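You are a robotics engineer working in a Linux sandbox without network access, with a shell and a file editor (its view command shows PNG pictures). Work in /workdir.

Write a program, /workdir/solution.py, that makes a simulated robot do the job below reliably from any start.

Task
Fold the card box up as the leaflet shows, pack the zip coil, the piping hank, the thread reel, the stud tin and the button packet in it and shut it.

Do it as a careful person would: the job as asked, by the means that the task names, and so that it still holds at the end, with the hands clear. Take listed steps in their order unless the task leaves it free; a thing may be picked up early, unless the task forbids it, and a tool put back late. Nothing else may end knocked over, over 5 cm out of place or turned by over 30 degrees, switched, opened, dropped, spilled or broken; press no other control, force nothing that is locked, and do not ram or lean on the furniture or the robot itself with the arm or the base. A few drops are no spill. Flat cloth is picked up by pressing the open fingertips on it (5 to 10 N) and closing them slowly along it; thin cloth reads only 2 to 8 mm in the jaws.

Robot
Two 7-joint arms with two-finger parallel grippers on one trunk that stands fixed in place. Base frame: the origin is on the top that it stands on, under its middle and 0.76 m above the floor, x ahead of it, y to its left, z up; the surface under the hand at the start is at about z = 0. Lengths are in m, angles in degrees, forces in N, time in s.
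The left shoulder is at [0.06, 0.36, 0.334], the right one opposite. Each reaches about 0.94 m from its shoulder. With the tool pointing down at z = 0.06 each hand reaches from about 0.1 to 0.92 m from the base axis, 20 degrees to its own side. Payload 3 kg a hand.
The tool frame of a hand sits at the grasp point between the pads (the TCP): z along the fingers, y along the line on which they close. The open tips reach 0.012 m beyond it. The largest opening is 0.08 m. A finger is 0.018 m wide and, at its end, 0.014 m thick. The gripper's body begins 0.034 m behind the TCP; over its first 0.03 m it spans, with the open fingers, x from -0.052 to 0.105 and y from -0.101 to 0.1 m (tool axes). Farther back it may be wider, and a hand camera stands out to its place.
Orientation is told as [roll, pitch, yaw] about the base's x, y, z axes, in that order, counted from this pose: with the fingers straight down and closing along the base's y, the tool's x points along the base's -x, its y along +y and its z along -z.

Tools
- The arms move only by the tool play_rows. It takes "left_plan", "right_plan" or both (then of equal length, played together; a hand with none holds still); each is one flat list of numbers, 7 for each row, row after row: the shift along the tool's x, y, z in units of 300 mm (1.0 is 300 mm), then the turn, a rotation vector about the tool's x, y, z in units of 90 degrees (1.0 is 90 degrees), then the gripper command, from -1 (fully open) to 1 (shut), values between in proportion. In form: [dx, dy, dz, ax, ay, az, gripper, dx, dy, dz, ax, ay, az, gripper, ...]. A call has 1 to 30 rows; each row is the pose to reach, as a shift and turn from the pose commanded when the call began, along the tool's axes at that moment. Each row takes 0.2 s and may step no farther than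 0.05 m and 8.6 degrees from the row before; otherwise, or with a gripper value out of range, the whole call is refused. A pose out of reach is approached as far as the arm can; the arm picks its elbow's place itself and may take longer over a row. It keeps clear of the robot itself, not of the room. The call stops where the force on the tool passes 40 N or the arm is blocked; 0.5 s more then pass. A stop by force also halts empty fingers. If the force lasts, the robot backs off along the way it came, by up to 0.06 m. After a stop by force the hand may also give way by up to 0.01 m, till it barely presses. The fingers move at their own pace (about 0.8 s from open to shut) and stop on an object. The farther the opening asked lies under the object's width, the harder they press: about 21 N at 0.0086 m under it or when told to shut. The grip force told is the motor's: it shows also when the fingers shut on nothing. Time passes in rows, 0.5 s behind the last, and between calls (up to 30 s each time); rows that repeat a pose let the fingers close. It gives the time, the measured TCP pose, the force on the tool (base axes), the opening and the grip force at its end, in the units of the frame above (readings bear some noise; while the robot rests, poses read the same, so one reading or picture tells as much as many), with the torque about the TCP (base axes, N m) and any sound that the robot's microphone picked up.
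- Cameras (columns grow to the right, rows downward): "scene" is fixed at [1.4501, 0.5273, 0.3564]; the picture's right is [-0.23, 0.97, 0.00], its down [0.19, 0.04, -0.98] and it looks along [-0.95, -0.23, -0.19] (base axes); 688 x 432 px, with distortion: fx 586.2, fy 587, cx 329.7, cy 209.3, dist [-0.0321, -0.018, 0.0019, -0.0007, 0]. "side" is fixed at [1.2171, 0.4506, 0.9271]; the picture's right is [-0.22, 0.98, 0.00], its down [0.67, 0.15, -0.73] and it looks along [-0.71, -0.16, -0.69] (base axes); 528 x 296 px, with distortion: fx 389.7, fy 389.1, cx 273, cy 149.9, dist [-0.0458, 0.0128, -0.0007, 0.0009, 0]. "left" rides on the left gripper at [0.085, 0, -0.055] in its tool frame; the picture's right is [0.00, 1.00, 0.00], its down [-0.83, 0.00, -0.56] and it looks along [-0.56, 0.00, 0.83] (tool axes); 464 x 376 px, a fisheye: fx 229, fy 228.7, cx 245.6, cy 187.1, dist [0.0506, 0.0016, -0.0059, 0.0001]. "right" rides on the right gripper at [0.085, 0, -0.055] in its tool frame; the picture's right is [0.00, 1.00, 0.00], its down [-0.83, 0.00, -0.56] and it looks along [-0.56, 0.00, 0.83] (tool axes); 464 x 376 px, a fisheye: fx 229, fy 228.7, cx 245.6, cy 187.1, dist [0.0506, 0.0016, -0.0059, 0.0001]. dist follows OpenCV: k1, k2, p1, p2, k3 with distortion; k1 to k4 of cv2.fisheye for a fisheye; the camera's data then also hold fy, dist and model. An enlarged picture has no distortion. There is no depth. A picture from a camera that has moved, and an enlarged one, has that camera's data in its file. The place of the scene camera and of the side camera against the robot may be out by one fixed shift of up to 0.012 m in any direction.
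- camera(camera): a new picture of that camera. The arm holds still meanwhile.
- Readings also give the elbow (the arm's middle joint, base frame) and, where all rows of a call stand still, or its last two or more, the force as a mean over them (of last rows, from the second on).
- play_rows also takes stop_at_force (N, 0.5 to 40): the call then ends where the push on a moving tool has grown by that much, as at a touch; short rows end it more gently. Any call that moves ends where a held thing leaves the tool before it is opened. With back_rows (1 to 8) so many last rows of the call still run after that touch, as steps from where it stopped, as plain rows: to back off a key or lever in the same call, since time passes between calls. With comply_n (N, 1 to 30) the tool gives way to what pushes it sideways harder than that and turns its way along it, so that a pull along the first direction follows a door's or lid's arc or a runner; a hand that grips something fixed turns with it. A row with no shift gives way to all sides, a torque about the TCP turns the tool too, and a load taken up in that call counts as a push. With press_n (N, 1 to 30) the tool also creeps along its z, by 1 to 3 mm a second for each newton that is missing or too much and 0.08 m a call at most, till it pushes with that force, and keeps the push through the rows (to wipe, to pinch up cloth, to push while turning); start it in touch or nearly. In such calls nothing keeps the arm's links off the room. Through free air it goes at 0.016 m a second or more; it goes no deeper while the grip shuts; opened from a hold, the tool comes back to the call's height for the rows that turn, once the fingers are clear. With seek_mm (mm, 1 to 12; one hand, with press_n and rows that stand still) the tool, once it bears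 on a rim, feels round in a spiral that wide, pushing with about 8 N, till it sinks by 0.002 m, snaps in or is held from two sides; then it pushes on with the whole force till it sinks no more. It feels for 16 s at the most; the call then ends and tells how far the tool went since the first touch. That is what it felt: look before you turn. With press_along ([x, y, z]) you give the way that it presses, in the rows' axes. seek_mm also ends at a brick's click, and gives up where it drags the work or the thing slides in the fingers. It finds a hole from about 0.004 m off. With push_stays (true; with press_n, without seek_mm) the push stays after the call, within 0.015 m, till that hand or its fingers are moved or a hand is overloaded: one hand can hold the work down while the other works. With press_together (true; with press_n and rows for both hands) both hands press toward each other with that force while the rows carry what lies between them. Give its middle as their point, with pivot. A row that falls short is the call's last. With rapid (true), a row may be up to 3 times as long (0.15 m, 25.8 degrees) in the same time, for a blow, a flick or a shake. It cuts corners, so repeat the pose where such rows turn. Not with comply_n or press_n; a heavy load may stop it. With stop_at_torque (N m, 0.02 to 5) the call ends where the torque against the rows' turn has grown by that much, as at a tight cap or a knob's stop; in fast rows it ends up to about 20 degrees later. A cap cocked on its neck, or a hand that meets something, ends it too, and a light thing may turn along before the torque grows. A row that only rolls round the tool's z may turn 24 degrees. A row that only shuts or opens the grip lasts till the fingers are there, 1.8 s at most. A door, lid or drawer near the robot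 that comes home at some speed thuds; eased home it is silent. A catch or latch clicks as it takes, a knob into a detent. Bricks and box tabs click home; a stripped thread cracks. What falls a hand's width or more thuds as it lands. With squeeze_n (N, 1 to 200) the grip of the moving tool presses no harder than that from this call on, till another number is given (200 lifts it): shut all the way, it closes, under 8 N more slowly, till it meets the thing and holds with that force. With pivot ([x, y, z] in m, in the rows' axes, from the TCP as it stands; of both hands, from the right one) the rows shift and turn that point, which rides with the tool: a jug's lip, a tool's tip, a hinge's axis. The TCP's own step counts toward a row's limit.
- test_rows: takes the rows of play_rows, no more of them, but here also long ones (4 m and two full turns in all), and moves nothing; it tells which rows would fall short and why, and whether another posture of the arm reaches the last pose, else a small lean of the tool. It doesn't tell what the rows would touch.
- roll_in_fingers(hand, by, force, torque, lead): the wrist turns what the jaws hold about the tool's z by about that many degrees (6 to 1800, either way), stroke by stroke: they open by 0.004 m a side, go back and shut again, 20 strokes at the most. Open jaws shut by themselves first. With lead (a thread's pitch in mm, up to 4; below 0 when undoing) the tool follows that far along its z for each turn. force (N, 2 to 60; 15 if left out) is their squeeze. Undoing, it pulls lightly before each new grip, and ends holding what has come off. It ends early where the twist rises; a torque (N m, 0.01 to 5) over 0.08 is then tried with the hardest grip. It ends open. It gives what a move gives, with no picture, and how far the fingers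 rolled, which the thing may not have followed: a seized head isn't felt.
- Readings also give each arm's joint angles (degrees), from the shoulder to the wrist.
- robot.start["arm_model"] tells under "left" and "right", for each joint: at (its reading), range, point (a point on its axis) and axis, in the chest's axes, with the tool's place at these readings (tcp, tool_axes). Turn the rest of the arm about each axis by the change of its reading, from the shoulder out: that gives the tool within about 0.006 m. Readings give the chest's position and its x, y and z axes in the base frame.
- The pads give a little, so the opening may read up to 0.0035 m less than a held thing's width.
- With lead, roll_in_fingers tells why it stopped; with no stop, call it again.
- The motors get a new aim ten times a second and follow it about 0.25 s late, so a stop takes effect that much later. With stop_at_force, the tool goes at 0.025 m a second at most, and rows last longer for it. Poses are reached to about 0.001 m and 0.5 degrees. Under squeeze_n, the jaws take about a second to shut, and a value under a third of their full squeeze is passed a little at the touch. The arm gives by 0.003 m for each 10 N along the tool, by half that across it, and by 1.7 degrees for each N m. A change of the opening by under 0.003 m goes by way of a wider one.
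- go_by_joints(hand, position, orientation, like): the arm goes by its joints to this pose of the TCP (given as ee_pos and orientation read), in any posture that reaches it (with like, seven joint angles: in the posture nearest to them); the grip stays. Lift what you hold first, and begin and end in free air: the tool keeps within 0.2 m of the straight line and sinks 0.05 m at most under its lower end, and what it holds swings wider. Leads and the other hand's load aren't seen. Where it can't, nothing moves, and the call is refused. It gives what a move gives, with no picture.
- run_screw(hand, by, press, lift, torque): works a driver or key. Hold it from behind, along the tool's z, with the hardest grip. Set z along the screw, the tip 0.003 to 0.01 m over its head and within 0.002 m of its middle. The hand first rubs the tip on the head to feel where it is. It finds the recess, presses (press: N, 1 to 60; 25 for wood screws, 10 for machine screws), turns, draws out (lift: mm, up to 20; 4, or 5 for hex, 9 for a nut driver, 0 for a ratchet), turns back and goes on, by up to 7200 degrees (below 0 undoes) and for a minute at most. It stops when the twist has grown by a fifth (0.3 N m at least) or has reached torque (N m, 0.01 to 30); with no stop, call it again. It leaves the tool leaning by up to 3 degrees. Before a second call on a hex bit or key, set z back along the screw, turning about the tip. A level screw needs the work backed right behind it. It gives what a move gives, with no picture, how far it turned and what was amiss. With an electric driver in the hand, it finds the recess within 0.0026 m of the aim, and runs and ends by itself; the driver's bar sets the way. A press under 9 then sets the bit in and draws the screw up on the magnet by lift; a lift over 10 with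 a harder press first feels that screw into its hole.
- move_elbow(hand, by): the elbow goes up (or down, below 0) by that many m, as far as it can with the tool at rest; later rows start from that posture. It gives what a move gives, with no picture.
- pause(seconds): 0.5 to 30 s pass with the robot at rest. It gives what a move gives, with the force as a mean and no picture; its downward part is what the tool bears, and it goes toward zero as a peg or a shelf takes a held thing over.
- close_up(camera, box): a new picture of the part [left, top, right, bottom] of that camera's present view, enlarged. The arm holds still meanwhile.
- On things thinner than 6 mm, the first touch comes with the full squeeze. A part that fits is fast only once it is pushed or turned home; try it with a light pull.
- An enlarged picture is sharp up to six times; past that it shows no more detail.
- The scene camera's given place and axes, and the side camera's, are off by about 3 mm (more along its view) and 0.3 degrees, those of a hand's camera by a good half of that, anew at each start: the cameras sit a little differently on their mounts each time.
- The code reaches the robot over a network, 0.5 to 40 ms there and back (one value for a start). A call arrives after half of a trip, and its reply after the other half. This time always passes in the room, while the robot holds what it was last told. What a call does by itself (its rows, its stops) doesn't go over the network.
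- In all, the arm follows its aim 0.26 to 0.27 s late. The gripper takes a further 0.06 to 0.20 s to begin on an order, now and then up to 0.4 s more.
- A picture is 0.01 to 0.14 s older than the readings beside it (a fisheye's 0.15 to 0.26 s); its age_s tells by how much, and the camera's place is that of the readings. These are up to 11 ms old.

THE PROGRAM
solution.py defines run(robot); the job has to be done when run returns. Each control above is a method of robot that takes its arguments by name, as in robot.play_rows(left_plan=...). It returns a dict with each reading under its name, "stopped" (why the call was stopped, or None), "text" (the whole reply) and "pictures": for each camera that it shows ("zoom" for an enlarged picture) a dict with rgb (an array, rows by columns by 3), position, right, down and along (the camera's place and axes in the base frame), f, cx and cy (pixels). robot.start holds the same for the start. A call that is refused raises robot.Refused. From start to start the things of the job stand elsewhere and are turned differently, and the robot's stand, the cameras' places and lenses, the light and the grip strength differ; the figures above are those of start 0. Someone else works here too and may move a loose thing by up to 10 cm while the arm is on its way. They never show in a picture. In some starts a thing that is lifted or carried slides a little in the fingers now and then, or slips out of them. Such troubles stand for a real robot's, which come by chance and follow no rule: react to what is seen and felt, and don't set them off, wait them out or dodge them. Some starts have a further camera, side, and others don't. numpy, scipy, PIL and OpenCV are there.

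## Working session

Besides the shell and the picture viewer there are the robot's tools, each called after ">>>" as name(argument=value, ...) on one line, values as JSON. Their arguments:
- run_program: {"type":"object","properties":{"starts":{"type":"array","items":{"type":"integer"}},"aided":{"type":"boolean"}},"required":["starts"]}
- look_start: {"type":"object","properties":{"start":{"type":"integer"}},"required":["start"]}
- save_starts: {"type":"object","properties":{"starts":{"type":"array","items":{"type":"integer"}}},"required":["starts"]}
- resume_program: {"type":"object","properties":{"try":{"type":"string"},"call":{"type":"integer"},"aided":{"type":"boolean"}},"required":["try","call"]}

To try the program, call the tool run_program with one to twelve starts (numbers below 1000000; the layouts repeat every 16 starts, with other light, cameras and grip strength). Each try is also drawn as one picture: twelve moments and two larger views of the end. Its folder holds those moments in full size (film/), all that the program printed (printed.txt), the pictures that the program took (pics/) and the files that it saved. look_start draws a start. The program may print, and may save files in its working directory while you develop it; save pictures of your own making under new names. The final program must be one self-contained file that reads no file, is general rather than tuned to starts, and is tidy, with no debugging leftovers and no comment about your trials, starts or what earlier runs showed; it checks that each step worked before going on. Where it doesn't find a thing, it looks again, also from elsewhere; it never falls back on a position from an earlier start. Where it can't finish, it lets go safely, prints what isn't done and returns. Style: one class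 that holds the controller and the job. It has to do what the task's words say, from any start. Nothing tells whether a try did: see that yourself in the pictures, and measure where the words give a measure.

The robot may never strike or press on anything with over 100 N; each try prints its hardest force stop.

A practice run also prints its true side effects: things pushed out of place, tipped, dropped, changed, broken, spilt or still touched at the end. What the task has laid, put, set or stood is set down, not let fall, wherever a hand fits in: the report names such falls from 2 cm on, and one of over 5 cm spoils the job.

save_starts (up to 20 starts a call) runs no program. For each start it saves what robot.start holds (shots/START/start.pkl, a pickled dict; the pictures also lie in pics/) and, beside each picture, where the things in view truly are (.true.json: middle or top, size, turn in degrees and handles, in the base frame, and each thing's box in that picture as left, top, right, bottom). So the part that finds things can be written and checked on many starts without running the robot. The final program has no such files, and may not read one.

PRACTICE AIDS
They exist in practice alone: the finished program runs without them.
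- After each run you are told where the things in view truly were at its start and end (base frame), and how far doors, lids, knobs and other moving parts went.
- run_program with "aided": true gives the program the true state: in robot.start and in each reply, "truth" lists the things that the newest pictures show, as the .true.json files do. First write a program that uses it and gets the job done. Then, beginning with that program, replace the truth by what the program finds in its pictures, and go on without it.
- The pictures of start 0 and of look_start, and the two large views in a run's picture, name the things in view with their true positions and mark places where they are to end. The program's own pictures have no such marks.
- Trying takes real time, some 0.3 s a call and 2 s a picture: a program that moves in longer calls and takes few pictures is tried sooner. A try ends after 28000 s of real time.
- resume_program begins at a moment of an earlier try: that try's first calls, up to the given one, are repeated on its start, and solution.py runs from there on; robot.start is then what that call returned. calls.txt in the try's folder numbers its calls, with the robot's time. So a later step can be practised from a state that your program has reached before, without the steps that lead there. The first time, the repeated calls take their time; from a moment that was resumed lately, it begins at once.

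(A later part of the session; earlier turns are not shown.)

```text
truly, at the start (base frame, m): card box middle [0.242, 0.189, 0.002], turned 101.0 degrees; zip coil middle [0.516, 0.099, 0.017], turned -5.0 degrees; card box inside top [0.24, 0.189, 0.003], turned 101.0 degrees; piping hank middle [0.524, 0.188, 0.016], turned -5.0 degrees; thread reel middle [0.595, 0.132, 0.018], turned -5.0 degrees; stud tin middle [0.602, 0.242, 0.015], turned -5.0 degrees; button packet middle [0.531, 0.283, 0.016], turned -5.0 degrees; leaflet middle [0.35, -0.107, 0.133], turned -175.0 degrees; notions tray middle [0.559, 0.185, 0.006], turned -5.0 degrees; card box left front ear middle [0.376, 0.084, 0.002], turned to -0.0 degrees (shut 90.0, open 0.0); card box right front ear middle [0.329, 0.336, 0.002], turned to -0.0 degrees (shut 90.0, open 0.0); card box inner wall middle [0.412, 0.221, 0.002], turned to -0.0 degrees (shut 90.0, open 0.0); card box wall top middle [0.383, 0.216, 0.002], turned to -0.0 degrees (shut 90.0, open 0.0); card box right side middle [0.218, 0.315, 0.002], turned to 0.0 degrees (shut 90.0, open 0.0); card box front wall middle [0.353, 0.21, 0.002], turned to -0.0 degrees (shut 90.0, open 0.0); card box left side middle [0.266, 0.063, 0.002], turned to 0.0 degrees (shut 90.0, open 0.0)
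truly, at the end (base frame, m): card box middle [0.341, 0.305, 0.002], turned -36.0 degrees; zip coil middle [0.281, 0.296, 0.016], turned -145.0 degrees; card box inside top [0.342, 0.307, 0.003], turned -36.0 degrees; piping hank middle [0.329, 0.36, 0.015], turned 144.0 degrees; thread reel middle [0.35, 0.293, 0.017], turned 140.0 degrees; stud tin middle [0.354, 0.244, 0.014], turned 77.0 degrees; button packet middle [0.405, 0.317, 0.015], turned 144.0 degrees; card box wall top middle [0.292, 0.238, 0.055], turned to 81.7 degrees (shut 90.0, open 0.0); card box front wall middle [0.29, 0.235, 0.028], turned to 89.5 degrees (shut 90.0, open 0.0); card box inner wall middle [0.295, 0.241, 0.029], turned to 97.4 degrees (shut 90.0, open 0.0); card box lid flap middle [0.297, 0.244, 0.026], turned to 85.2 degrees (shut 90.0, open 0.0); card box right front ear middle [0.351, 0.195, 0.028], turned to 89.6 degrees (shut 90.0, open 0.0); card box left front ear middle [0.234, 0.28, 0.028], turned to 89.6 degrees (shut 90.0, open 0.0); card box lid middle [0.345, 0.311, 0.051], turned to 94.6 degrees (shut 90.0, open 0.0); card box back wall middle [0.393, 0.376, 0.028], turned to 87.7 degrees (shut 90.0, open 0.0); card box left back ear middle [0.332, 0.415, 0.028], turned to 89.5 degrees (shut 90.0, open 0.0)
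truly, parts that move: card box left front ear turns from 90 (shut) to 0 (open) degrees: -0 at the start, -73.4 to 148.3 on the way, 89.6 at the end; card box right front ear turns from 90 (shut) to 0 (open) degrees: -0 at the start, -49.8 to 149.8 on the way, 89.6 at the end; card box inner wall turns from 90 (shut) to 0 (open) degrees: -0 at the start, -0 to 110 on the way, 97.4 at the end; card box wall top turns from 90 (shut) to 0 (open) degrees: -0 at the start, -0.2 to 97 on the way, 81.7 at the end; card box right side turns from 90 (shut) to 0 (open) degrees: 0 at the start, 0 to 153.7 on the way, 89.7 at the end; card box front wall turns from 90 (shut) to 0 (open) degrees: -0 at the start, -3.6 to 90.7 on the way, 89.5 at the end; card box left side turns from 90 (shut) to 0 (open) degrees: 0 at the start, 0 to 160.8 on the way, 90.1 at the end; card box left back ear turns from 90 (shut) to 0 (open) degrees: 0 at the start, -77.3 to 172 on the way, 89.5 at the end
The box is folded, packed and shut.

start 68: the program ran to its end; ended at 989 s after 699 calls; force stops 1, the hardest at 42 N; side effects: none; picture: runs/076_start68/film.png
truly, at the start (base frame, m): card box middle [0.279, 0.179, 0.002], turned 112.0 degrees; zip coil middle [0.6, 0.366, 0.017], turned -175.0 degrees; card box inside top [0.278, 0.178, 0.003], turned 112.0 degrees; piping hank middle [0.607, 0.276, 0.016], turned -175.0 degrees; thread reel middle [0.527, 0.32, 0.018], turned -175.0 degrees; stud tin middle [0.538, 0.211, 0.015], turned -175.0 degrees; button packet middle [0.615, 0.182, 0.016], turned -175.0 degrees; card box right front ear middle [0.335, 0.34, 0.002], turned to -0.0 degrees (shut 90.0, open 0.0); card box left front ear middle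 [0.432, 0.103, 0.002], turned to -0.0 degrees (shut 90.0, open 0.0); notions tray middle [0.571, 0.273, 0.006], turned -175.0 degrees; card box inner wall middle [0.439, 0.244, 0.002], turned to -0.0 degrees (shut 90.0, open 0.0); leaflet middle [0.391, -0.145, 0.133], turned 172.0 degrees; card box wall top middle [0.412, 0.233, 0.002], turned to -0.0 degrees (shut 90.0, open 0.0); card box front wall middle [0.384, 0.222, 0.002], turned to -0.0 degrees (shut 90.0, open 0.0); card box left side middle [0.328, 0.06, 0.002], turned to 0.0 degrees (shut 90.0, open 0.0); card box right side middle [0.231, 0.297, 0.002], turned to 0.0 degrees (shut 90.0, open 0.0)
truly, at the end (base frame, m): card box middle [0.42, 0.209, 0.009], turned 35.0 degrees; zip coil middle [0.381, 0.132, 0.021], turned 1.0 degrees; card box inside top [0.418, 0.211, 0.011], turned 35.0 degrees; piping hank middle [0.351, 0.203, 0.019], turned 14.0 degrees; thread reel middle [0.375, 0.259, 0.022], turned 63.0 degrees; stud tin middle [0.488, 0.24, 0.026], turned 175.0 degrees; button packet middle [0.417, 0.283, 0.023], turned 30.0 degrees; card box lid flap middle [0.294, 0.37, 0.199], turned to 57.2 degrees (shut 90.0, open 0.0); card box lid middle [0.317, 0.345, 0.11], turned to 17.9 degrees (shut 90.0, open 0.0); card box right lid wing middle [0.407, 0.39, 0.129], turned to 79.7 degrees (shut 90.0, open 0.0); card box left lid wing middle [0.247, 0.276, 0.119], turned to 91.8 degrees (shut 90.0, open 0.0); card box right back ear middle [0.428, 0.32, 0.037], turned to 87.3 degrees (shut 90.0, open 0.0); card box back wall middle [0.357, 0.296, 0.024], turned to 41.9 degrees (shut 90.0, open 0.0); card box left back ear middle [0.312, 0.234, 0.029], turned to 91.7 degrees (shut 90.0, open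 0.0); card box right side middle [0.501, 0.268, 0.041], turned to 89.0 degrees (shut 90.0, open 0.0); card box left side middle [0.336, 0.15, 0.031], turned to 90.2 degrees (shut 90.0, open 0.0)
truly, parts that move: card box right front ear turns from 90 (shut) to 0 (open) degrees: -0 at the start, -61.2 to 149.1 on the way, 90.1 at the end; card box left front ear turns from 90 (shut) to 0 (open) degrees: -0 at the start, -78 to 149.9 on the way, 90 at the end; card box inner wall turns from 90 (shut) to 0 (open) degrees: -0 at the start, -1 to 109.8 on the way, 95.8 at the end; card box wall top turns from 90 (shut) to 0 (open) degrees: -0 at the start, -0.2 to 97.1 on the way, 83.4 at the end; card box front wall turns from 90 (shut) to 0 (open) degrees: -0 at the start, -2.6 to 90.5 on the way, 90.5 at the end; card box left side turns from 90 (shut) to 0 (open) degrees: 0 at the start, 0 to 161 on the way, 90.2 at the end; card box right side turns from 90 (shut) to 0 (open) degrees: 0 at the start, 0 to 157.4 on the way, 89 at the end; card box left back ear turns from 90 (shut) to 0 (open) degrees: 0 at the start, -72.1 to 172 on the way, 91.7 at the end
Stopped: no place was found at which both hands reach the box. Not done: shutting the lid

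start 85: the program ran to its end; ended at 1289 s after 871 calls; force stops 3, the hardest at 45 N; side effects: none; picture: runs/076_start85/film.png
truly, at the start (base frame, m): card box middle [0.252, 0.215, 0.002], turned 62.0 degrees; zip coil middle [0.52, 0.127, 0.017], turned 2.0 degrees; card box inside top [0.25, 0.216, 0.003], turned 62.0 degrees; piping hank middle [0.517, 0.217, 0.016], turned 2.0 degrees; thread reel middle [0.594, 0.169, 0.018], turned 2.0 degrees; stud tin middle [0.589, 0.279, 0.015], turned 2.0 degrees; button packet middle [0.513, 0.312, 0.016], turned 2.0 degrees; iron heat dial middle [0.92, -0.035, 0.087], turned to 0.0 degrees (shut 0.0, open 270.0); swivel cord sleeve middle [0.92, -0.158, 0.094], turned to 0.0 degrees (shut 0.0, open 360.0); notions tray middle [0.553, 0.218, 0.006], turned 2.0 degrees; iron middle [0.92, -0.02, 0.084], turned -90.0 degrees; leaflet middle [0.313, -0.113, 0.133], turned 166.0 degrees; card box right side middle [0.311, 0.329, 0.002], turned to 0.0 degrees (shut 90.0, open 0.0); card box inner wall middle [0.405, 0.136, 0.002], turned to -0.0 degrees (shut 90.0, open 0.0); iron rest middle [0.92, -0.015, 0.004], turned 90.0 degrees; card box right front ear middle [0.411, 0.277, 0.002], turned to -0.0 degrees (shut 90.0, open 0.0)
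truly, at the end (base frame, m): card box middle [0.28, 0.236, 0.002], turned -47.0 degrees; zip coil middle [0.252, 0.255, 0.016], turned -148.0 degrees; card box inside top [0.282, 0.238, 0.003], turned -47.0 degrees; piping hank middle [0.29, 0.299, 0.015], turned 135.0 degrees; thread reel middle [0.326, 0.219, 0.017], turned -163.0 degrees; stud tin middle [0.326, 0.176, 0.014], turned 154.0 degrees; button packet middle [0.361, 0.237, 0.015], turned 121.0 degrees; card box lid flap middle [0.431, 0.374, 0.203], turned to 23.5 degrees (shut 90.0, open 0.0); card box lid middle [0.401, 0.347, 0.11], turned to 18.9 degrees (shut 90.0, open 0.0); card box right lid wing middle [0.458, 0.261, 0.122], turned to 76.0 degrees (shut 90.0, open 0.0); card box left lid wing middle [0.323, 0.407, 0.122], turned to 90.2 degrees (shut 90.0, open 0.0); card box wall top middle [0.219, 0.18, 0.055], turned to 80.4 degrees (shut 90.0, open 0.0); card box right back ear middle [0.391, 0.24, 0.028], turned to 88.9 degrees (shut 90.0, open 0.0); card box right side middle [0.349, 0.161, 0.028], turned to 89.4 degrees (shut 90.0, open 0.0); card box back wall middle [0.358, 0.308, 0.02], turned to 43.0 degrees (shut 90.0, open 0.0); card box left back ear middle [0.293, 0.346, 0.028], turned to 88.8 degrees (shut 90.0, open 0.0)
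truly, parts that move: iron heat dial turns from 0 (shut) to 270 (open) degrees: 0 at the start, 0 to 0 on the way, 0 at the end; swivel cord sleeve turns from 0 (shut) to 360 (open) degrees: 0 at the start, 0 to 0 on the way, 0 at the end; card box right side turns from 90 (shut) to 0 (open) degrees: 0 at the start, 0 to 157.7 on the way, 89.4 at the end; card box inner wall turns from 90 (shut) to 0 (open) degrees: -0 at the start, -0.6 to 110.2 on the way, 98.7 at the end; card box right front ear turns from 90 (shut) to 0 (open) degrees: -0 at the start, -64.9 to 150.1 on the way, 89.6 at the end; card box left side turns from 90 (shut) to 0 (open) degrees: 0 at the start, 0 to 158.5 on the way, 89.6 at the end; card box left front ear turns from 90 (shut) to 0 (open) degrees: -0 at the start, -62.1 to 149 on the way, 89.6 at the end; card box left back ear turns from 90 (shut) to 0 (open) degrees: 0 at the start, -70.2 to 172 on the way, 88.8 at the end
Stopped: it didn't manage to shut the lid. Not done: shutting the lid

start 71: the program ran to its end; ended at 1125 s after 715 calls; force stops 1, the hardest at 43 N; side effects: none; picture: runs/076_start71/film.png
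truly, at the start (base frame, m): card box middle [0.264, 0.223, 0.002], turned 107.0 degrees; zip coil middle [0.663, 0.121, 0.017], turned 29.0 degrees; card box inside top [0.263, 0.222, 0.003], turned 107.0 degrees; piping hank middle [0.619, 0.2, 0.016], turned 29.0 degrees; thread reel middle [0.71, 0.193, 0.018], turned 29.0 degrees; stud tin middle [0.655, 0.288, 0.015], turned 29.0 degrees; button packet middle [0.573, 0.283, 0.016], turned 29.0 degrees; iron heat dial middle [0.92, -0.035, 0.087], turned to 0.0 degrees (shut 0.0, open 270.0); card box right front ear middle [0.334, 0.378, 0.002], turned to -0.0 degrees (shut 90.0, open 0.0); swivel cord sleeve middle [0.92, -0.158, 0.094], turned to 0.0 degrees (shut 0.0, open 360.0); iron middle [0.92, -0.02, 0.084], turned -90.0 degrees; notions tray middle [0.651, 0.217, 0.006], turned 29.0 degrees; card box inner wall middle [0.429, 0.274, 0.002], turned to -0.0 degrees (shut 90.0, open 0.0); iron rest middle [0.92, -0.015, 0.004], turned 90.0 degrees; card box wall top middle [0.401, 0.265, 0.002], turned to -0.0 degrees (shut 90.0, open 0.0); card box front wall middle [0.372, 0.256, 0.002], turned to -0.0 degrees (shut 90.0, open 0.0)
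truly, at the end (base frame, m): card box middle [0.271, 0.222, 0.002], turned -45.0 degrees; zip coil middle [0.277, 0.186, 0.016], turned -139.0 degrees; card box inside top [0.272, 0.223, 0.003], turned -45.0 degrees; piping hank middle [0.31, 0.235, 0.015], turned -44.0 degrees; thread reel middle [0.337, 0.173, 0.017], turned -53.0 degrees; stud tin middle [0.299, 0.143, 0.014], turned -180.0 degrees; button packet middle [0.36, 0.209, 0.015], turned 135.0 degrees; card box right lid wing middle [0.449, 0.258, 0.121], turned to 78.4 degrees (shut 90.0, open 0.0); card box lid flap middle [0.416, 0.369, 0.201], turned to 30.0 degrees (shut 90.0, open 0.0); card box lid middle [0.388, 0.341, 0.108], turned to 18.5 degrees (shut 90.0, open 0.0); card box wall top middle [0.212, 0.162, 0.055], turned to 81.6 degrees (shut 90.0, open 0.0); card box left lid wing middle [0.307, 0.397, 0.121], turned to 90.9 degrees (shut 90.0, open 0.0); card box right side middle [0.344, 0.15, 0.028], turned to 88.9 degrees (shut 90.0, open 0.0); card box right back ear middle [0.379, 0.228, 0.029], turned to 94.7 degrees (shut 90.0, open 0.0); card box inner wall middle [0.215, 0.165, 0.029], turned to 97.6 degrees (shut 90.0, open 0.0); card box right front ear middle [0.264, 0.111, 0.029], turned to 89.6 degrees (shut 90.0, open 0.0)
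truly, parts that move: iron heat dial turns from 0 (shut) to 270 (open) degrees: 0 at the start, 0 to 0 on the way, 0 at the end; card box right front ear turns from 90 (shut) to 0 (open) degrees: -0 at the start, -74.6 to 149.2 on the way, 89.6 at the end; swivel cord sleeve turns from 0 (shut) to 360 (open) degrees: 0 at the start, 0 to 0 on the way, 0 at the end; card box inner wall turns from 90 (shut) to 0 (open) degrees: -0 at the start, -1.2 to 110.5 on the way, 97.6 at the end; card box wall top turns from 90 (shut) to 0 (open) degrees: -0 at the start, -0.3 to 98.2 on the way, 81.6 at the end; card box front wall turns from 90 (shut) to 0 (open) degrees: -0 at the start, -2.9 to 90.5 on the way, 89.5 at the end; card box left side turns from 90 (shut) to 0 (open) degrees: 0 at the start, 0 to 158.3 on the way, 89.6 at the end; card box left back ear turns from 90 (shut) to 0 (open) degrees: 0 at the start, -69.5 to 172 on the way, 94.6 at the end
Stopped: it didn't manage to shut the lid. Not done: shutting the lid

start 72: the program ran to its end; ended at 493 s after 320 calls; force stops 2, the hardest at 43 N; side effects: none; picture: runs/076_start72/film.png
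truly, at the start (base frame, m): card box middle [0.26, 0.236, 0.002], turned 61.0 degrees; zip coil middle [0.584, 0.345, 0.017], turned -175.0 degrees; card box inside top [0.259, 0.236, 0.003], turned 61.0 degrees; piping hank middle [0.592, 0.256, 0.016], turned -175.0 degrees; thread reel middle [0.512, 0.298, 0.018], turned -175.0 degrees; stud tin middle [0.524, 0.189, 0.015], turned -175.0 degrees; button packet middle [0.601, 0.161, 0.016], turned -175.0 degrees; notions tray middle [0.557, 0.252, 0.006], turned -174.0 degrees; card box inner wall middle [0.411, 0.151, 0.002], turned to -0.0 degrees (shut 90.0, open 0.0); card box wall top middle [0.385, 0.165, 0.002], turned to -0.0 degrees (shut 90.0, open 0.0); card box front wall middle [0.359, 0.18, 0.002], turned to -0.0 degrees (shut 90.0, open 0.0); card box right front ear middle [0.421, 0.292, 0.002], turned to -0.0 degrees (shut 90.0, open 0.0); leaflet middle [0.374, -0.169, 0.133], turned 166.0 degrees; card box right side middle [0.323, 0.347, 0.002], turned to 0.0 degrees (shut 90.0, open 0.0); card box left front ear middle [0.295, 0.069, 0.002], turned to -0.0 degrees (shut 90.0, open 0.0); iron heat dial middle [0.92, -0.035, 0.087], turned to 0.0 degrees (shut 0.0, open 270.0)
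truly, at the end (base frame, m): card box middle [0.337, 0.317, 0.002], turned 11.0 degrees; zip coil middle [0.586, 0.346, 0.017], turned -175.0 degrees; card box inside top [0.337, 0.319, 0.003], turned 11.0 degrees; piping hank middle [0.594, 0.257, 0.016], turned -175.0 degrees; thread reel middle [0.514, 0.299, 0.018], turned -175.0 degrees; stud tin middle [0.526, 0.19, 0.015], turned -175.0 degrees; button packet middle [0.603, 0.162, 0.016], turned -175.0 degrees; card box inner wall middle [0.369, 0.154, 0.022], turned to -0.1 degrees (shut 90.0, open 0.0); card box left back ear middle [0.25, 0.383, 0.029], turned to 94.5 degrees (shut 90.0, open 0.0); card box right back ear middle [0.393, 0.411, 0.029], turned to 94.7 degrees (shut 90.0, open 0.0); card box back wall middle [0.315, 0.429, 0.002], turned to 0.1 degrees (shut 90.0, open 0.0); card box wall top middle [0.365, 0.178, 0.005], turned to 32.7 degrees (shut 90.0, open 0.0); card box front wall middle [0.359, 0.206, 0.002], turned to 1.7 degrees (shut 90.0, open 0.0); card box left front ear middle [0.282, 0.215, 0.029], turned to 76.7 degrees (shut 90.0, open 0.0); card box right front ear middle [0.427, 0.243, 0.029], turned to 76.6 degrees (shut 90.0, open 0.0); card box left side middle [0.237, 0.298, 0.028], turned to 88.0 degrees (shut 90.0, open 0.0)
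truly, parts that move: card box inner wall turns from 90 (shut) to 0 (open) degrees: -0 at the start, -0.9 to 14.1 on the way, -0.1 at the end; card box wall top turns from 90 (shut) to 0 (open) degrees: -0 at the start, -0.2 to 37.5 on the way, 32.7 at the end; card box front wall turns from 90 (shut) to 0 (open) degrees: -0 at the start, -1.9 to 1.7 on the way, 1.7 at the end; card box right front ear turns from 90 (shut) to 0 (open) degrees: -0 at the start, -74.1 to 149.8 on the way, 76.6 at the end; card box right side turns from 90 (shut) to 0 (open) degrees: 0 at the start, 0 to 159.9 on the way, 88 at the end; card box left front ear turns from 90 (shut) to 0 (open) degrees: -0 at the start, -74 to 150.1 on the way, 76.7 at the end; iron heat dial turns from 0 (shut) to 270 (open) degrees: 0 at the start, 0 to 0 on the way, 0 at the end; card box left side turns from 90 (shut) to 0 (open) degrees: 0 at the start, 0 to 161.1 on the way, 88 at the end
Stopped: it didn't manage to fold the front wall. Not done: folding the front wall, foldin

start 73: the program ran to its end; ended at 624 s after 424 calls; force stops 6, the hardest at 47 N; side effects: none; picture: runs/076_start73/film.png
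truly, at the start (base frame, m): card box middle [0.23, 0.189, 0.002], turned 89.0 degrees; zip coil middle [0.608, 0.345, 0.017], turned 177.0 degrees; card box inside top [0.229, 0.189, 0.003], turned 89.0 degrees; piping hank middle [0.604, 0.255, 0.016], turned 177.0 degrees; thread reel middle [0.53, 0.308, 0.018], turned 177.0 degrees; stud tin middle [0.527, 0.198, 0.015], turned 177.0 degrees; button packet middle [0.599, 0.16, 0.016], turned 177.0 degrees; leaflet middle [0.377, -0.113, 0.133], turned -165.0 degrees; card box right front ear middle [0.344, 0.316, 0.002], turned to -0.0 degrees (shut 90.0, open 0.0); card box left front ear middle [0.341, 0.06, 0.002], turned to -0.0 degrees (shut 90.0, open 0.0); card box right side middle [0.232, 0.317, 0.002], turned to 0.0 degrees (shut 90.0, open 0.0); card box inner wall middle [0.403, 0.187, 0.002], turned to -0.0 degrees (shut 90.0, open 0.0); card box wall top middle [0.373, 0.188, 0.002], turned to -0.0 degrees (shut 90.0, open 0.0); card box front wall middle [0.344, 0.188, 0.002], turned to -0.0 degrees (shut 90.0, open 0.0); card box left side middle [0.229, 0.061, 0.002], turned to 0.0 degrees (shut 90.0, open 0.0); notions tray middle [0.568, 0.256, 0.006], turned 177.0 degrees
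truly, at the end (base frame, m): card box middle [0.332, 0.289, 0.002], turned -12.0 degrees; zip coil middle [0.608, 0.345, 0.017], turned 177.0 degrees; card box inside top [0.332, 0.291, 0.003], turned -12.0 degrees; piping hank middle [0.604, 0.255, 0.016], turned 177.0 degrees; thread reel middle [0.53, 0.308, 0.018], turned 177.0 degrees; stud tin middle [0.527, 0.198, 0.015], turned 177.0 degrees; button packet middle [0.599, 0.16, 0.016], turned 177.0 degrees; card box inner wall middle [0.313, 0.198, 0.056], turned to 61.6 degrees (shut 90.0, open 0.0); card box wall top middle [0.308, 0.173, 0.046], turned to 53.6 degrees (shut 90.0, open 0.0); card box left back ear middle [0.278, 0.383, 0.028], turned to 95.1 degrees (shut 90.0, open 0.0); card box front wall middle [0.311, 0.188, 0.022], turned to 51.1 degrees (shut 90.0, open 0.0); card box left front ear middle [0.244, 0.221, 0.028], turned to 87.6 degrees (shut 90.0, open 0.0); card box right front ear middle [0.385, 0.192, 0.027], turned to 88.5 degrees (shut 90.0, open 0.0); card box back wall middle [0.355, 0.4, 0.002], turned to 0.0 degrees (shut 90.0, open 0.0); card box left side middle [0.233, 0.31, 0.028], turned to 90.4 degrees (shut 90.0, open 0.0); card box right side middle [0.431, 0.268, 0.028], turned to 91.7 degrees (shut 90.0, open 0.0)
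truly, parts that move: card box right front ear turns from 90 (shut) to 0 (open) degrees: -0 at the start, -75.3 to 149.8 on the way, 88.5 at the end; card box left front ear turns from 90 (shut) to 0 (open) degrees: -0 at the start, -75 to 148.2 on the way, 87.6 at the end; card box right side turns from 90 (shut) to 0 (open) degrees: 0 at the start, 0 to 161 on the way, 91.7 at the end; card box inner wall turns from 90 (shut) to 0 (open) degrees: -0 at the start, -1 to 108.7 on the way, 61.6 at the end; card box wall top turns from 90 (shut) to 0 (open) degrees: -0 at the start, -0.2 to 97.7 on the way, 53.6 at the end; card box front wall turns from 90 (shut) to 0 (open) degrees: -0 at the start, -0.8 to 90.4 on the way, 51.1 at the end; card box left side turns from 90 (shut) to 0 (open) degrees: 0 at the start, 0 to 160.9 on the way, 90.4 at the end; card box left back ear turns from 90 (shut) to 0 (open) degrees: 0 at the start, -72.4 to 172 on the way, 95.1 at the end
Stopped: it didn't manage to fold the inner wall. Not done: folding the inner wall, foldin

start 74: the program ran to its end; ended at 1153 s after 773 calls; force stops 1, the hardest at 46 N; side effects: none; picture: runs/076_start74/film.png
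truly, at the start (base frame, m): card box middle [0.253, 0.182, 0.002], turned 54.0 degrees; zip coil middle [0.577, 0.309, 0.017], turned -173.0 degrees; card box inside top [0.251, 0.183, 0.003], turned 54.0 degrees; piping hank middle [0.588, 0.22, 0.016], turned -173.0 degrees; thread reel middle [0.507, 0.26, 0.018], turned -173.0 degrees; stud tin middle [0.522, 0.151, 0.015], turned -173.0 degrees; button packet middle [0.6, 0.125, 0.016], turned -173.0 degrees; leaflet middle [0.398, -0.11, 0.133], turned -175.0 degrees; notions tray middle [0.552, 0.215, 0.006], turned -173.0 degrees; card box inner wall middle [0.392, 0.081, 0.002], turned to -0.0 degrees (shut 90.0, open 0.0); card box right side middle [0.328, 0.286, 0.002], turned to 0.0 degrees (shut 90.0, open 0.0); card box wall top middle [0.369, 0.098, 0.002], turned to -0.0 degrees (shut 90.0, open 0.0); card box right front ear middle [0.419, 0.22, 0.002], turned to -0.0 degrees (shut 90.0, open 0.0); card box right back ear middle [0.236, 0.351, 0.002], turned to 0.0 degrees (shut 90.0, open 0.0); card box front wall middle [0.344, 0.115, 0.002], turned to -0.0 degrees (shut 90.0, open 0.0); iron heat dial middle [0.92, -0.035, 0.087], turned to 0.0 degrees (shut 0.0, open 270.0)
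truly, at the end (base frame, m): card box middle [0.303, 0.239, 0.002], turned -46.0 degrees; zip coil middle [0.235, 0.279, 0.016], turned -32.0 degrees; card box inside top [0.304, 0.24, 0.003], turned -46.0 degrees; piping hank middle [0.285, 0.325, 0.015], turned -46.0 degrees; thread reel middle [0.304, 0.28, 0.017], turned 53.0 degrees; stud tin middle [0.271, 0.246, 0.014], turned 13.0 degrees; button packet middle [0.352, 0.259, 0.015], turned -61.0 degrees; card box lid flap middle [0.446, 0.377, 0.201], turned to 45.0 degrees (shut 90.0, open 0.0); card box left lid wing middle [0.341, 0.413, 0.122], turned to 85.9 degrees (shut 90.0, open 0.0); card box lid middle [0.422, 0.354, 0.109], turned to 18.6 degrees (shut 90.0, open 0.0); card box wall top middle [0.243, 0.181, 0.055], turned to 81.1 degrees (shut 90.0, open 0.0); card box right lid wing middle [0.481, 0.27, 0.121], turned to 76.5 degrees (shut 90.0, open 0.0); card box left side middle [0.232, 0.312, 0.028], turned to 89.6 degrees (shut 90.0, open 0.0); card box left back ear middle [0.312, 0.348, 0.028], turned to 92.1 degrees (shut 90.0, open 0.0); card box inner wall middle [0.246, 0.184, 0.03], turned to 98.0 degrees (shut 90.0, open 0.0); card box front wall middle [0.241, 0.179, 0.028], turned to 89.5 degrees (shut 90.0, open 0.0)
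truly, parts that move: card box inner wall turns from 90 (shut) to 0 (open) degrees: -0 at the start, -0.7 to 111.4 on the way, 98 at the end; card box right side turns from 90 (shut) to 0 (open) degrees: 0 at the start, 0 to 159 on the way, 88.8 at the end; card box wall top turns from 90 (shut) to 0 (open) degrees: -0 at the start, -0.3 to 97.1 on the way, 81.1 at the end; card box right front ear turns from 90 (shut) to 0 (open) degrees: -0 at the start, -62 to 149.9 on the way, 89.6 at the end; card box right back ear turns from 90 (shut) to 0 (open) degrees: 0 at the start, -71.7 to 172 on the way, 94.2 at the end; card box front wall turns from 90 (shut) to 0 (open) degrees: -0 at the start, -1.1 to 90.5 on the way, 89.5 at the end; iron heat dial turns from 0 (shut) to 270 (open) degrees: 0 at the start, 0 to 0 on the way, 0 at the end; card box right lid wing turns from 90 (shut) to 0 (open) degrees: 0 at the start, 0 to 156.7 on the way, 76.5 at the end
Stopped: it didn't manage to shut the lid. Not done: shutting the lid

start 76: the program ran to its end; ended at 1034 s after 708 calls; force stops 0; side effects: kit box flap is still touched; picture: runs/076_start76/film.png
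truly, at the start (base frame, m): card box middle [0.241, 0.289, 0.002], turned 104.0 degrees; zip coil middle [0.58, 0.237, 0.017], turned -110.0 degrees; card box inside top [0.239, 0.289, 0.003], turned 104.0 degrees; piping hank middle [0.665, 0.207, 0.016], turned -110.0 degrees; thread reel middle [0.592, 0.152, 0.018], turned -110.0 degrees; stud tin middle [0.697, 0.117, 0.015], turned -110.0 degrees; button packet middle [0.755, 0.175, 0.016], turned -110.0 degrees; card box right front ear middle [0.319, 0.441, 0.002], turned to -0.0 degrees (shut 90.0, open 0.0); card box inner wall middle [0.408, 0.331, 0.002], turned to -0.0 degrees (shut 90.0, open 0.0); card box wall top middle [0.38, 0.324, 0.002], turned to -0.0 degrees (shut 90.0, open 0.0); card box front wall middle [0.351, 0.317, 0.002], turned to -0.0 degrees (shut 90.0, open 0.0); card box right side middle [0.21, 0.414, 0.002], turned to 0.0 degrees (shut 90.0, open 0.0); iron heat dial middle [0.92, -0.035, 0.087], turned to 0.0 degrees (shut 0.0, open 270.0); leaflet middle [0.407, -0.137, 0.133], turned 171.0 degrees; notions tray middle [0.653, 0.173, 0.006], turned -110.0 degrees; swivel cord sleeve middle [0.92, -0.158, 0.094], turned to 0.0 degrees (shut 0.0, open 360.0)
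truly, at the end (base frame, m): card box middle [0.318, 0.253, 0.002], turned -37.0 degrees; zip coil middle [0.267, 0.255, 0.016], turned 47.0 degrees; card box inside top [0.319, 0.255, 0.003], turned -37.0 degrees; piping hank middle [0.307, 0.309, 0.015], turned 142.0 degrees; thread reel middle [0.335, 0.249, 0.017], turned 44.0 degrees; stud tin middle [0.334, 0.194, 0.014], turned 76.0 degrees; button packet middle [0.383, 0.259, 0.015], turned 137.0 degrees; card box lid flap middle [0.481, 0.466, 0.126], turned to 75.6 degrees (shut 90.0, open 0.0); card box lid middle [0.443, 0.417, 0.062], turned to 13.3 degrees (shut 90.0, open 0.0); card box right lid wing middle [0.517, 0.35, 0.081], turned to 83.6 degrees (shut 90.0, open 0.0); card box left lid wing middle [0.36, 0.47, 0.081], turned to 86.0 degrees (shut 90.0, open 0.0); card box back wall middle [0.386, 0.342, 0.01], turned to 18.6 degrees (shut 90.0, open 0.0); card box right back ear middle [0.425, 0.274, 0.028], turned to 93.9 degrees (shut 90.0, open 0.0); card box left back ear middle [0.31, 0.361, 0.028], turned to 94.7 degrees (shut 90.0, open 0.0); card box right side middle [0.398, 0.192, 0.028], turned to 90.0 degrees (shut 90.0, open 0.0); card box wall top middle [0.267, 0.187, 0.055], turned to 84.2 degrees (shut 90.0, open 0.0)
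truly, parts that move: card box right front ear turns from 90 (shut) to 0 (open) degrees: -0 at the start, -78.8 to 149.9 on the way, 89.6 at the end; card box inner wall turns from 90 (shut) to 0 (open) degrees: -0 at the start, -0.5 to 110.2 on the way, 95 at the end; card box wall top turns from 90 (shut) to 0 (open) degrees: -0 at the start, -0.1 to 98 on the way, 84.2 at the end; card box front wall turns from 90 (shut) to 0 (open) degrees: -0 at the start, -4.4 to 90.5 on the way, 89.5 at the end; card box right side turns from 90 (shut) to 0 (open) degrees: 0 at the start, 0 to 161.7 on the way, 90 at the end; iron heat dial turns from 0 (shut) to 270 (open) degrees: 0 at the start, 0 to 0 on the way, 0 at the end; swivel cord sleeve turns from 0 (shut) to 360 (open) degrees: 0 at the start, 0 to 0 on the way, 0 at the end; card box left side turns from 90 (shut) to 0 (open) degrees: 0 at the start, 0 to 158.2 on the way, 90.8 at the end
Stopped: the box was lost from sight. Not done: shutting the lid

start 77: the program ran to its end; ended at 1122 s after 756 calls; force stops 1, the hardest at 40 N; side effects: none; picture: runs/076_start77/film.png
truly, at the start (base frame, m): card box middle [0.302, 0.236, 0.002], turned 93.0 degrees; zip coil middle [0.623, 0.38, 0.017], turned -142.0 degrees; card box inside top [0.3, 0.236, 0.003], turned 93.0 degrees; piping hank middle [0.678, 0.309, 0.016], turned -142.0 degrees; thread reel middle [0.588, 0.302, 0.018], turned -142.0 degrees; stud tin middle [0.657, 0.217, 0.015], turned -142.0 degrees; button packet middle [0.737, 0.234, 0.016], turned -142.0 degrees; card box right front ear middle [0.408, 0.37, 0.002], turned to -0.0 degrees (shut 90.0, open 0.0); leaflet middle [0.381, -0.038, 0.133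], turned -167.0 degrees; card box left front ear middle [0.421, 0.114, 0.002], turned to -0.0 degrees (shut 90.0, open 0.0); card box right side middle [0.295, 0.364, 0.002], turned to 0.0 degrees (shut 90.0, open 0.0); notions tray middle [0.65, 0.287, 0.006], turned -142.0 degrees; card box inner wall middle [0.474, 0.245, 0.002], turned to -0.0 degrees (shut 90.0, open 0.0); card box wall top middle [0.445, 0.244, 0.002], turned to -0.0 degrees (shut 90.0, open 0.0); iron heat dial middle [0.92, 0.015, 0.087], turned to 0.0 degrees (shut 0.0, open 270.0); card box front wall middle [0.415, 0.242, 0.002], turned to -0.0 degrees (shut 90.0, open 0.0)
truly, at the end (base frame, m): card box middle [0.281, 0.274, 0.002], turned -60.0 degrees; zip coil middle [0.255, 0.23, 0.016], turned -8.0 degrees; card box inside top [0.283, 0.275, 0.003], turned -60.0 degrees; piping hank middle [0.302, 0.263, 0.015], turned 128.0 degrees; thread reel middle [0.318, 0.202, 0.017], turned -34.0 degrees; stud tin middle [0.278, 0.185, 0.014], turned 46.0 degrees; button packet middle [0.351, 0.23, 0.015], turned 120.0 degrees; card box lid flap middle [0.46, 0.376, 0.193], turned to 58.8 degrees (shut 90.0, open 0.0); card box lid middle [0.43, 0.359, 0.105], turned to 15.1 degrees (shut 90.0, open 0.0); card box left lid wing middle [0.367, 0.437, 0.119], turned to 84.2 degrees (shut 90.0, open 0.0); card box wall top middle [0.209, 0.233, 0.055], turned to 82.7 degrees (shut 90.0, open 0.0); card box right lid wing middle [0.469, 0.261, 0.118], turned to 68.2 degrees (shut 90.0, open 0.0); card box inner wall middle [0.212, 0.234, 0.029], turned to 96.5 degrees (shut 90.0, open 0.0); card box left back ear middle [0.316, 0.377, 0.028], turned to 93.7 degrees (shut 90.0, open 0.0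); card box left side middle [0.231, 0.362, 0.028], turned to 89.4 degrees (shut 90.0, open 0.0); card box front wall middle [0.206, 0.231, 0.028], turned to 89.5 degrees (shut 90.0, open 0.0)
truly, parts that move: card box right front ear turns from 90 (shut) to 0 (open) degrees: -0 at the start, -61.7 to 149.7 on the way, 89.6 at the end; card box left front ear turns from 90 (shut) to 0 (open) degrees: -0 at the start, -70.8 to 149.5 on the way, 89.6 at the end; card box right side turns from 90 (shut) to 0 (open) degrees: 0 at the start, 0 to 158.5 on the way, 90.2 at the end; card box inner wall turns from 90 (shut) to 0 (open) degrees: -0 at the start, -0.5 to 109.1 on the way, 96.5 at the end; card box wall top turns from 90 (shut) to 0 (open) degrees: -0 at the start, -0.1 to 97.7 on the way, 82.7 at the end; iron heat dial turns from 0 (shut) to 270 (open) degrees: 0 at the start, 0 to 0 on the way, 0 at the end; card box front wall turns from 90 (shut) to 0 (open) degrees: -0 at the start, -0.7 to 90.5 on the way, 89.5 at the end; card box left side turns from 90 (shut) to 0 (open) degrees: 0 at the start, 0 to 158.7 on the way, 89.4 at the end
Stopped: it didn't manage to shut the lid. Not done: shutting the lid
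```

```bash
cd /workdir; grep -c SABOTAGE runs/076_*/out.txt; grep SABOTAGE runs/076_*/out.txt; for s in 65 66; do echo "=== $s"; sed -n '/^shut the lid/,$p' runs/076_start$s/out.txt | cut -c1-210 | head -48; done
```

```text
runs/076_start64/out.txt:0
runs/076_start65/out.txt:0
runs/076_start66/out.txt:0
runs/076_start67/out.txt:0
runs/076_start68/out.txt:1
runs/076_start71/out.txt:0
runs/076_start72/out.txt:0
runs/076_start73/out.txt:0
runs/076_start74/out.txt:0
runs/076_start76/out.txt:0
runs/076_start77/out.txt:0
runs/076_start85/out.txt:0
runs/076_start68/out.txt:SABOTAGE 0
=== 65
shut the lid
  slide [ 0.346  0.385 60.122] -> [  0.345   0.37  240.   ] room 0.010 cpu=71
  #661 left works, clear 0.013 [ 0.  0. 90.] hold [0.152 0.    0.026] [  0.   0. -90.]
   L95 peak F [ 0.5 -0.3 -0.4] H [ 1.3 -0.6  0.4] w 0.0796 FW:90 WT:79 IW:100 lid:6 tuck:56 LW:89 LFE:90 RW:86 RFE:90 [0.    0.    0.327]
   L96 peak F [-1.4  1.4  0.5] H [ 0.1  0.6 -0.1] w 0.0796 FW:90 WT:79 IW:100 BW:85 lid:8 LFE:90 LBE:94 RFE:90 RBE:94 [ 0.     0.    -0.673]
   L97 #686 t=1019 q0.50  FW:90 WT:82 IW:98 BW:41 lid:17 tuck:44 LS:90 LW:88 LFE:90 LBE:101 RS:90 RW:90 RFE:90 RBE:94 [  0.214   0.218 237.561] moved 201 TRUE LBE:94 RW:85
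shut the lid
  slide [  0.214   0.218 237.561] -> [  0.33    0.325 240.   ] room 0.008 cpu=80
  #708 left works, clear 0.013 [-27.   0.  90.] hold [0.152 0.    0.026] [  0.   0. -90.]
   L101 peak F [ 0.3 -0.7 -0.2] H [-0.1 -0.9  0. ] w 0.0795 FW:90 WT:78 IW:100 BW:56 lid:19 LW:89 LFE:90 RW:85 RFE:90 [ 0.     0.002 -0.146]
   L102 peak F [-1.   0.1  0.4] H [ 0.8 -0.4  0.6] w 0.0795 FW:90 WT:78 IW:100 BW:77 lid:23 LFE:90 LBE:94 RFE:90 RBE:94 [ 0.     0.002 -0.146]
   L103 #732 t=1094 q0.55  FW:90 WT:82 IW:98 BW:41 lid:18 tuck:44 LS:90 LW:91 LFE:90 LBE:90 RS:90 RW:85 RFE:90 RBE:93 [  0.308   0.307 233.781] moved 42
shut the lid
  #740 left works, clear 0.013 [-28.   0.  90.] hold [0.152 0.    0.026] [  0.   0. -90.]
   L105 peak F [-0.5 -0.6  0.1] H [-0.6  0.5  1.1] w 0.0794 FW:90 WT:78 IW:101 BW:56 lid:19 LW:89 LFE:90 RW:84 RFE:90 [0.    0.001 0.17 ]
   L106 peak F [-0.7 -0.6  0.3] H [ 0.5 -0.5  0.1] w 0.0794 FW:90 WT:78 IW:101 BW:77 lid:23 LFE:90 LBE:94 RFE:90 RBE:94 [0.    0.001 0.17 ]
   L107 #764 t=1149 q0.56  FW:90 WT:82 IW:98 BW:42 lid:17 tuck:46 LS:90 LW:90 LFE:90 LBE:90 RS:90 RW:85 RFE:90 RBE:91 [  0.29    0.285 233.008] moved 30
shut the lid
  #769 left works, clear 0.013 [-28.   0.  90.] hold [0.152 0.    0.026] [  0.   0. -90.]
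   L109 peak F [-0.8 -0.3  0. ] H [ 0.4 -0.9 -0.5] w 0.0797 FW:90 WT:78 IW:101 BW:56 lid:19 LW:89 LFE:90 RW:84 RFE:90 [ 0.001  0.002 -0.213]
   L110 peak F [-0.7 -0.1  0.9] H [0.2 0.5 0.1] w 0.0797 FW:90 WT:78 IW:101 BW:78 lid:24 LFE:90 LBE:94 RFE:90 RBE:94 [ 0.001  0.002 -0.213]
   L111 #790 t=1192 q0.58  FW:90 WT:82 IW:98 BW:41 lid:19 tuck:46 LS:90 LW:98 LFE:90 LBE:90 RS:90 RW:84 RFE:90 RBE:91 [  0.279   0.278 220.512] moved 38 TRUE LW:89
shut the lid
  slide [  0.279   0.278 220.512] -> [  0.33    0.325 240.   ] room 0.009 cpu=87
  #808 left works, clear 0.013 [-28.   0.  90.] hold [0.152 0.    0.026] [  0.   0. -90.]
   L115 peak F [ 0.1 -0.3  0.2] H [-0.1  0.8  0.4] w 0.0798 FW:90 WT:78 IW:101 BW:56 lid:19 LW:89 LFE:90 RW:84 RFE:90 [-0.     0.002 -0.08 ]
   L116 peak F [-0.4 -0.1  0. ] H [-0.5 -0.1  0.1] w 0.0798 FW:90 WT:78 IW:101 BW:77 lid:23 LFE:90 LBE:94 RFE:90 RBE:94 [-0.     0.001 -0.08 ]
   L117 #830 t=1252 q0.52  FW:90 WT:82 IW:98 BW:38 lid:18 tuck:36 LS:90 LW:89 LFE:90 LBE:100 RS:90 RW:82 RFE:90 RBE:93 [  0.294   0.336 231.103] moved 56 TRUE tuck:46
Stopped: it didn't manage to shut the lid. Not done: shutting the lid
=== 66
shut the lid
  slide [ 0.346  0.324 84.263] -> [  0.33   0.31 240.  ] room 0.011 cpu=58
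  #602 left works, clear 0.013 [ 0.  0. 90.] hold [0.152 0.    0.026] [  0.   0. -90.]
   L84 peak F [-0.3 -0.4 -0.4] H [0.6 0.1 0.2] w 0.0795 FW:90 WT:82 IW:98 BW:54 lid:6 tuck:57 LW:90 LFE:90 RFE:90 [0.001 0.001 0.038]
   L85 peak F [-1.8 -0.3  0.4] H [0.7 0.  0.4] w 0.0794 FW:90 WT:82 IW:98 BW:85 lid:8 LFE:90 LBE:94 RFE:90 RBE:95 [0.001 0.001 0.038]
   L86 #623 t=966 q0.51  FW:90 WT:82 IW:98 BW:39 lid:15 tuck:44 LS:90 LW:91 LFE:90 LBE:93 RS:90 RW:85 RFE:90 RBE:92 [  0.314   0.283 240.164] moved 32
shut the lid
  #629 left works, clear 0.013 [-24.   0.  90.] hold [0.152 0.    0.026] [  0.   0. -90.]
   L88 peak F [0.7 0.2 0.2] H [-0.3 -0.5 -0.1] w 0.0795 FW:90 WT:82 IW:97 BW:56 lid:18 LW:90 LFE:90 RW:85 RFE:90 [ 0.001  0.001 -0.232]
   L89 peak F [-1.3 -1.4 -0.5] H [ 0.6  0.1 -0.2] w 0.0794 FW:90 WT:82 IW:97 BW:78 lid:22 LFE:90 LBE:96 RFE:90 RBE:95 [ 0.001  0.001 -0.232]
   L90 #650 t=1009 q0.52  FW:90 WT:82 IW:98 BW:41 lid:16 tuck:45 LS:90 LW:92 LFE:90 LBE:94 RS:90 RW:85 RFE:90 RBE:93 [  0.294   0.274 239.066] moved 24
shut the lid
  #655 left works, clear 0.013 [-27.   0.  90.] hold [0.152 0.    0.026] [  0.   0. -90.]
   L92 peak F [-0.8 -0.1 -0.1] H [-0.1 -0.5  0.3] w 0.0796 FW:90 WT:82 IW:97 BW:57 lid:18 LW:90 LFE:90 RW:85 RFE:90 [ 0.001  0.001 -0.141]
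   L93 peak F [-0.2  0.3  0.7] H [-0.7 -0.9 -0.5] w 0.0795 FW:90 WT:82 IW:97 BW:77 lid:22 LFE:90 LBE:96 RFE:90 RBE:95 [ 0.001  0.001 -0.141]
   L94 #676 t=1051 q0.58  FW:90 WT:82 IW:98 BW:41 lid:17 tuck:45 LS:90 LW:91 LFE:90 LBE:91 RS:90 RW:84 RFE:90 RBE:92 [  0.275   0.248 237.48 ] moved 36 TRUE LBE:96
shut the lid
  slide [  0.275   0.248 237.48 ] -> [  0.33   0.22 210.  ] room 0.021 cpu=66
   L95 #680 t=1056 q0.57   [  0.275   0.247 237.574] moved 1 TRUE RBE:95
   L96 #689 t=1067 q0.55   [  0.329   0.218 210.272] moved 2 TRUE RBE:95
  #697 left works, clear 0.013 [-27.   0.  90.] hold [ 0.152 -0.035  0.026] [  0.   0. -90.]
   L98 peak F [-0.4 -0.7 -0.5] H [0.7 0.2 0.3] w 0.0792 FW:90 WT:82 IW:97 BW:57 lid:18 LW:90 LFE:90 LBE:96 RFE:90 [ 0.001  0.    -0.045]
   L99 peak F [-0.7 -0.5  0.2] H [ 0.6  0.1 -0.4] w 0.0791 FW:90 WT:82 IW:97 BW:77 lid:22 LW:90 LFE:90 LBE:96 RFE:90 [ 0.001  0.    -0.045]
   L100 #718 t=1113 q0.53  FW:90 WT:82 IW:98 BW:40 lid:16 tuck:48 LS:90 LW:93 LFE:90 LBE:89 RS:90 RW:84 RFE:90 RBE:85 [  0.297   0.246 210.311] moved 43 TRUE RBE:94
shut the lid
  slide [  0.297   0.246 210.311] -> [  0.33   0.22 210.  ] room 0.021 cpu=72
   L101 #722 t=1119 q0.53   [  0.297   0.246 210.403] moved 1 TRUE RBE:94
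   L102 #731 t=1129 q0.53   [  0.33   0.22 210.31] moved 1 TRUE RBE:94
  #737 left works, clear 0.013 [-26.   0.  90.] hold [ 0.152 -0.035  0.026] [  0.   0. -90.]
   L104 peak F [-1.4  0.8 -0.4] H [ 0.5  0.2 -0.1] w 0.0798 FW:90 WT:82 IW:97 BW:57 lid:18 LW:90 LFE:90 LBE:96 RFE:90 [ 0.002  0.    -0.075]
   L105 peak F [-1.   0.3  0.1] H [ 0.   1.  -0.8] w 0.0797 FW:90 WT:82 IW:97 BW:77 lid:22 LW:90 LFE:90 LBE:96 RFE:90 [ 0.002  0.    -0.075]
   L106 #758 t=1172 q0.51  FW:90 WT:82 IW:98 BW:41 lid:16 tuck:47 LS:90 LW:92 LFE:90 LBE:89 RS:90 RW:84 RFE:90 RBE:87 [  0.282   0.283 216.075] moved 91 TRUE RBE:95
Stopped: it didn't manage to shut the lid. Not done: shutting the lid
```

```bash
cd /workdir && for f in w/six/*.txt; do echo $f $(tail -n 1 $f | cut -c1-120); done
```

```text
w/six/0.03_-0.03_l.txt Stopped: no place was found at which both hands reach the box. Not done: folding the left back ear, folding the right ba
w/six/0.03_-0.03_r.txt Stopped: no place was found at which both hands reach the box. Not done: folding the left side, folding the left front e
w/six/0.03_0.03_l.txt Stopped: no place was found at which both hands reach the box. Not done: folding the back wall, packing, shutting the li
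w/six/0.03_0.03_r.txt Stopped: no place was found at which both hands reach the box. Not done: folding the back wall, packing, shutting the li
w/six/0.042_0_l.txt Stopped: no place was found at which both hands reach the box. Not done: folding the left back ear, folding the right ba
w/six/0.042_0_r.txt Stopped: no place was found at which both hands reach the box. Not done: folding the left back ear, folding the right ba
w/six/0.06_-0.06_l.txt Stopped: no place was found at which both hands reach the box. Not done: folding the right back ear, folding the front w
w/six/0.06_-0.06_r.txt Stopped: no place was found at which both hands reach the box. Not done: folding the right back ear, folding the front w
w/six/0.06_-0.12_l.txt Stopped: no place was found at which both hands reach the box. Not done: folding the back wall, packing, shutting the li
w/six/0.06_-0.12_r.txt Stopped: no place was found at which both hands reach the box. Not done: folding the left front ear, folding the right f
w/six/0.06_-0.2_l.txt The box is folded, packed and shut.
w/six/0.06_-0.2_r.txt The box is folded, packed and shut.
w/six/0.06_0.06_l.txt The box is folded, packed and shut.
w/six/0.06_0.06_r.txt The box is folded, packed and shut.
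w/six/0.08_0_l.txt AssertionError: step too long
w/six/0.08_0_r.txt The box is folded, packed and shut.
w/six/0_-0.042_l.txt Stopped: no place was found at which both hands reach the box. Not done: folding the left side, folding the right side,
w/six/0_-0.042_r.txt Stopped: no place was found at which both hands reach the box. Not done: folding the left side, folding the left front e
w/six/0_0.042_l.txt Stopped: no place was found at which both hands reach the box. Not done: folding the left back ear, folding the right ba
w/six/0_0.042_r.txt Stopped: no place was found at which both hands reach the box. Not done: folding the left side, folding the left front e
w/six/0_0_l.txt Stopped: no place was found at which both hands reach the box. Not done: folding the left side, folding the right side,
w/six/0_0_r.txt Stopped: no place was found at which both hands reach the box. Not done: folding the left side, folding the left front e
```

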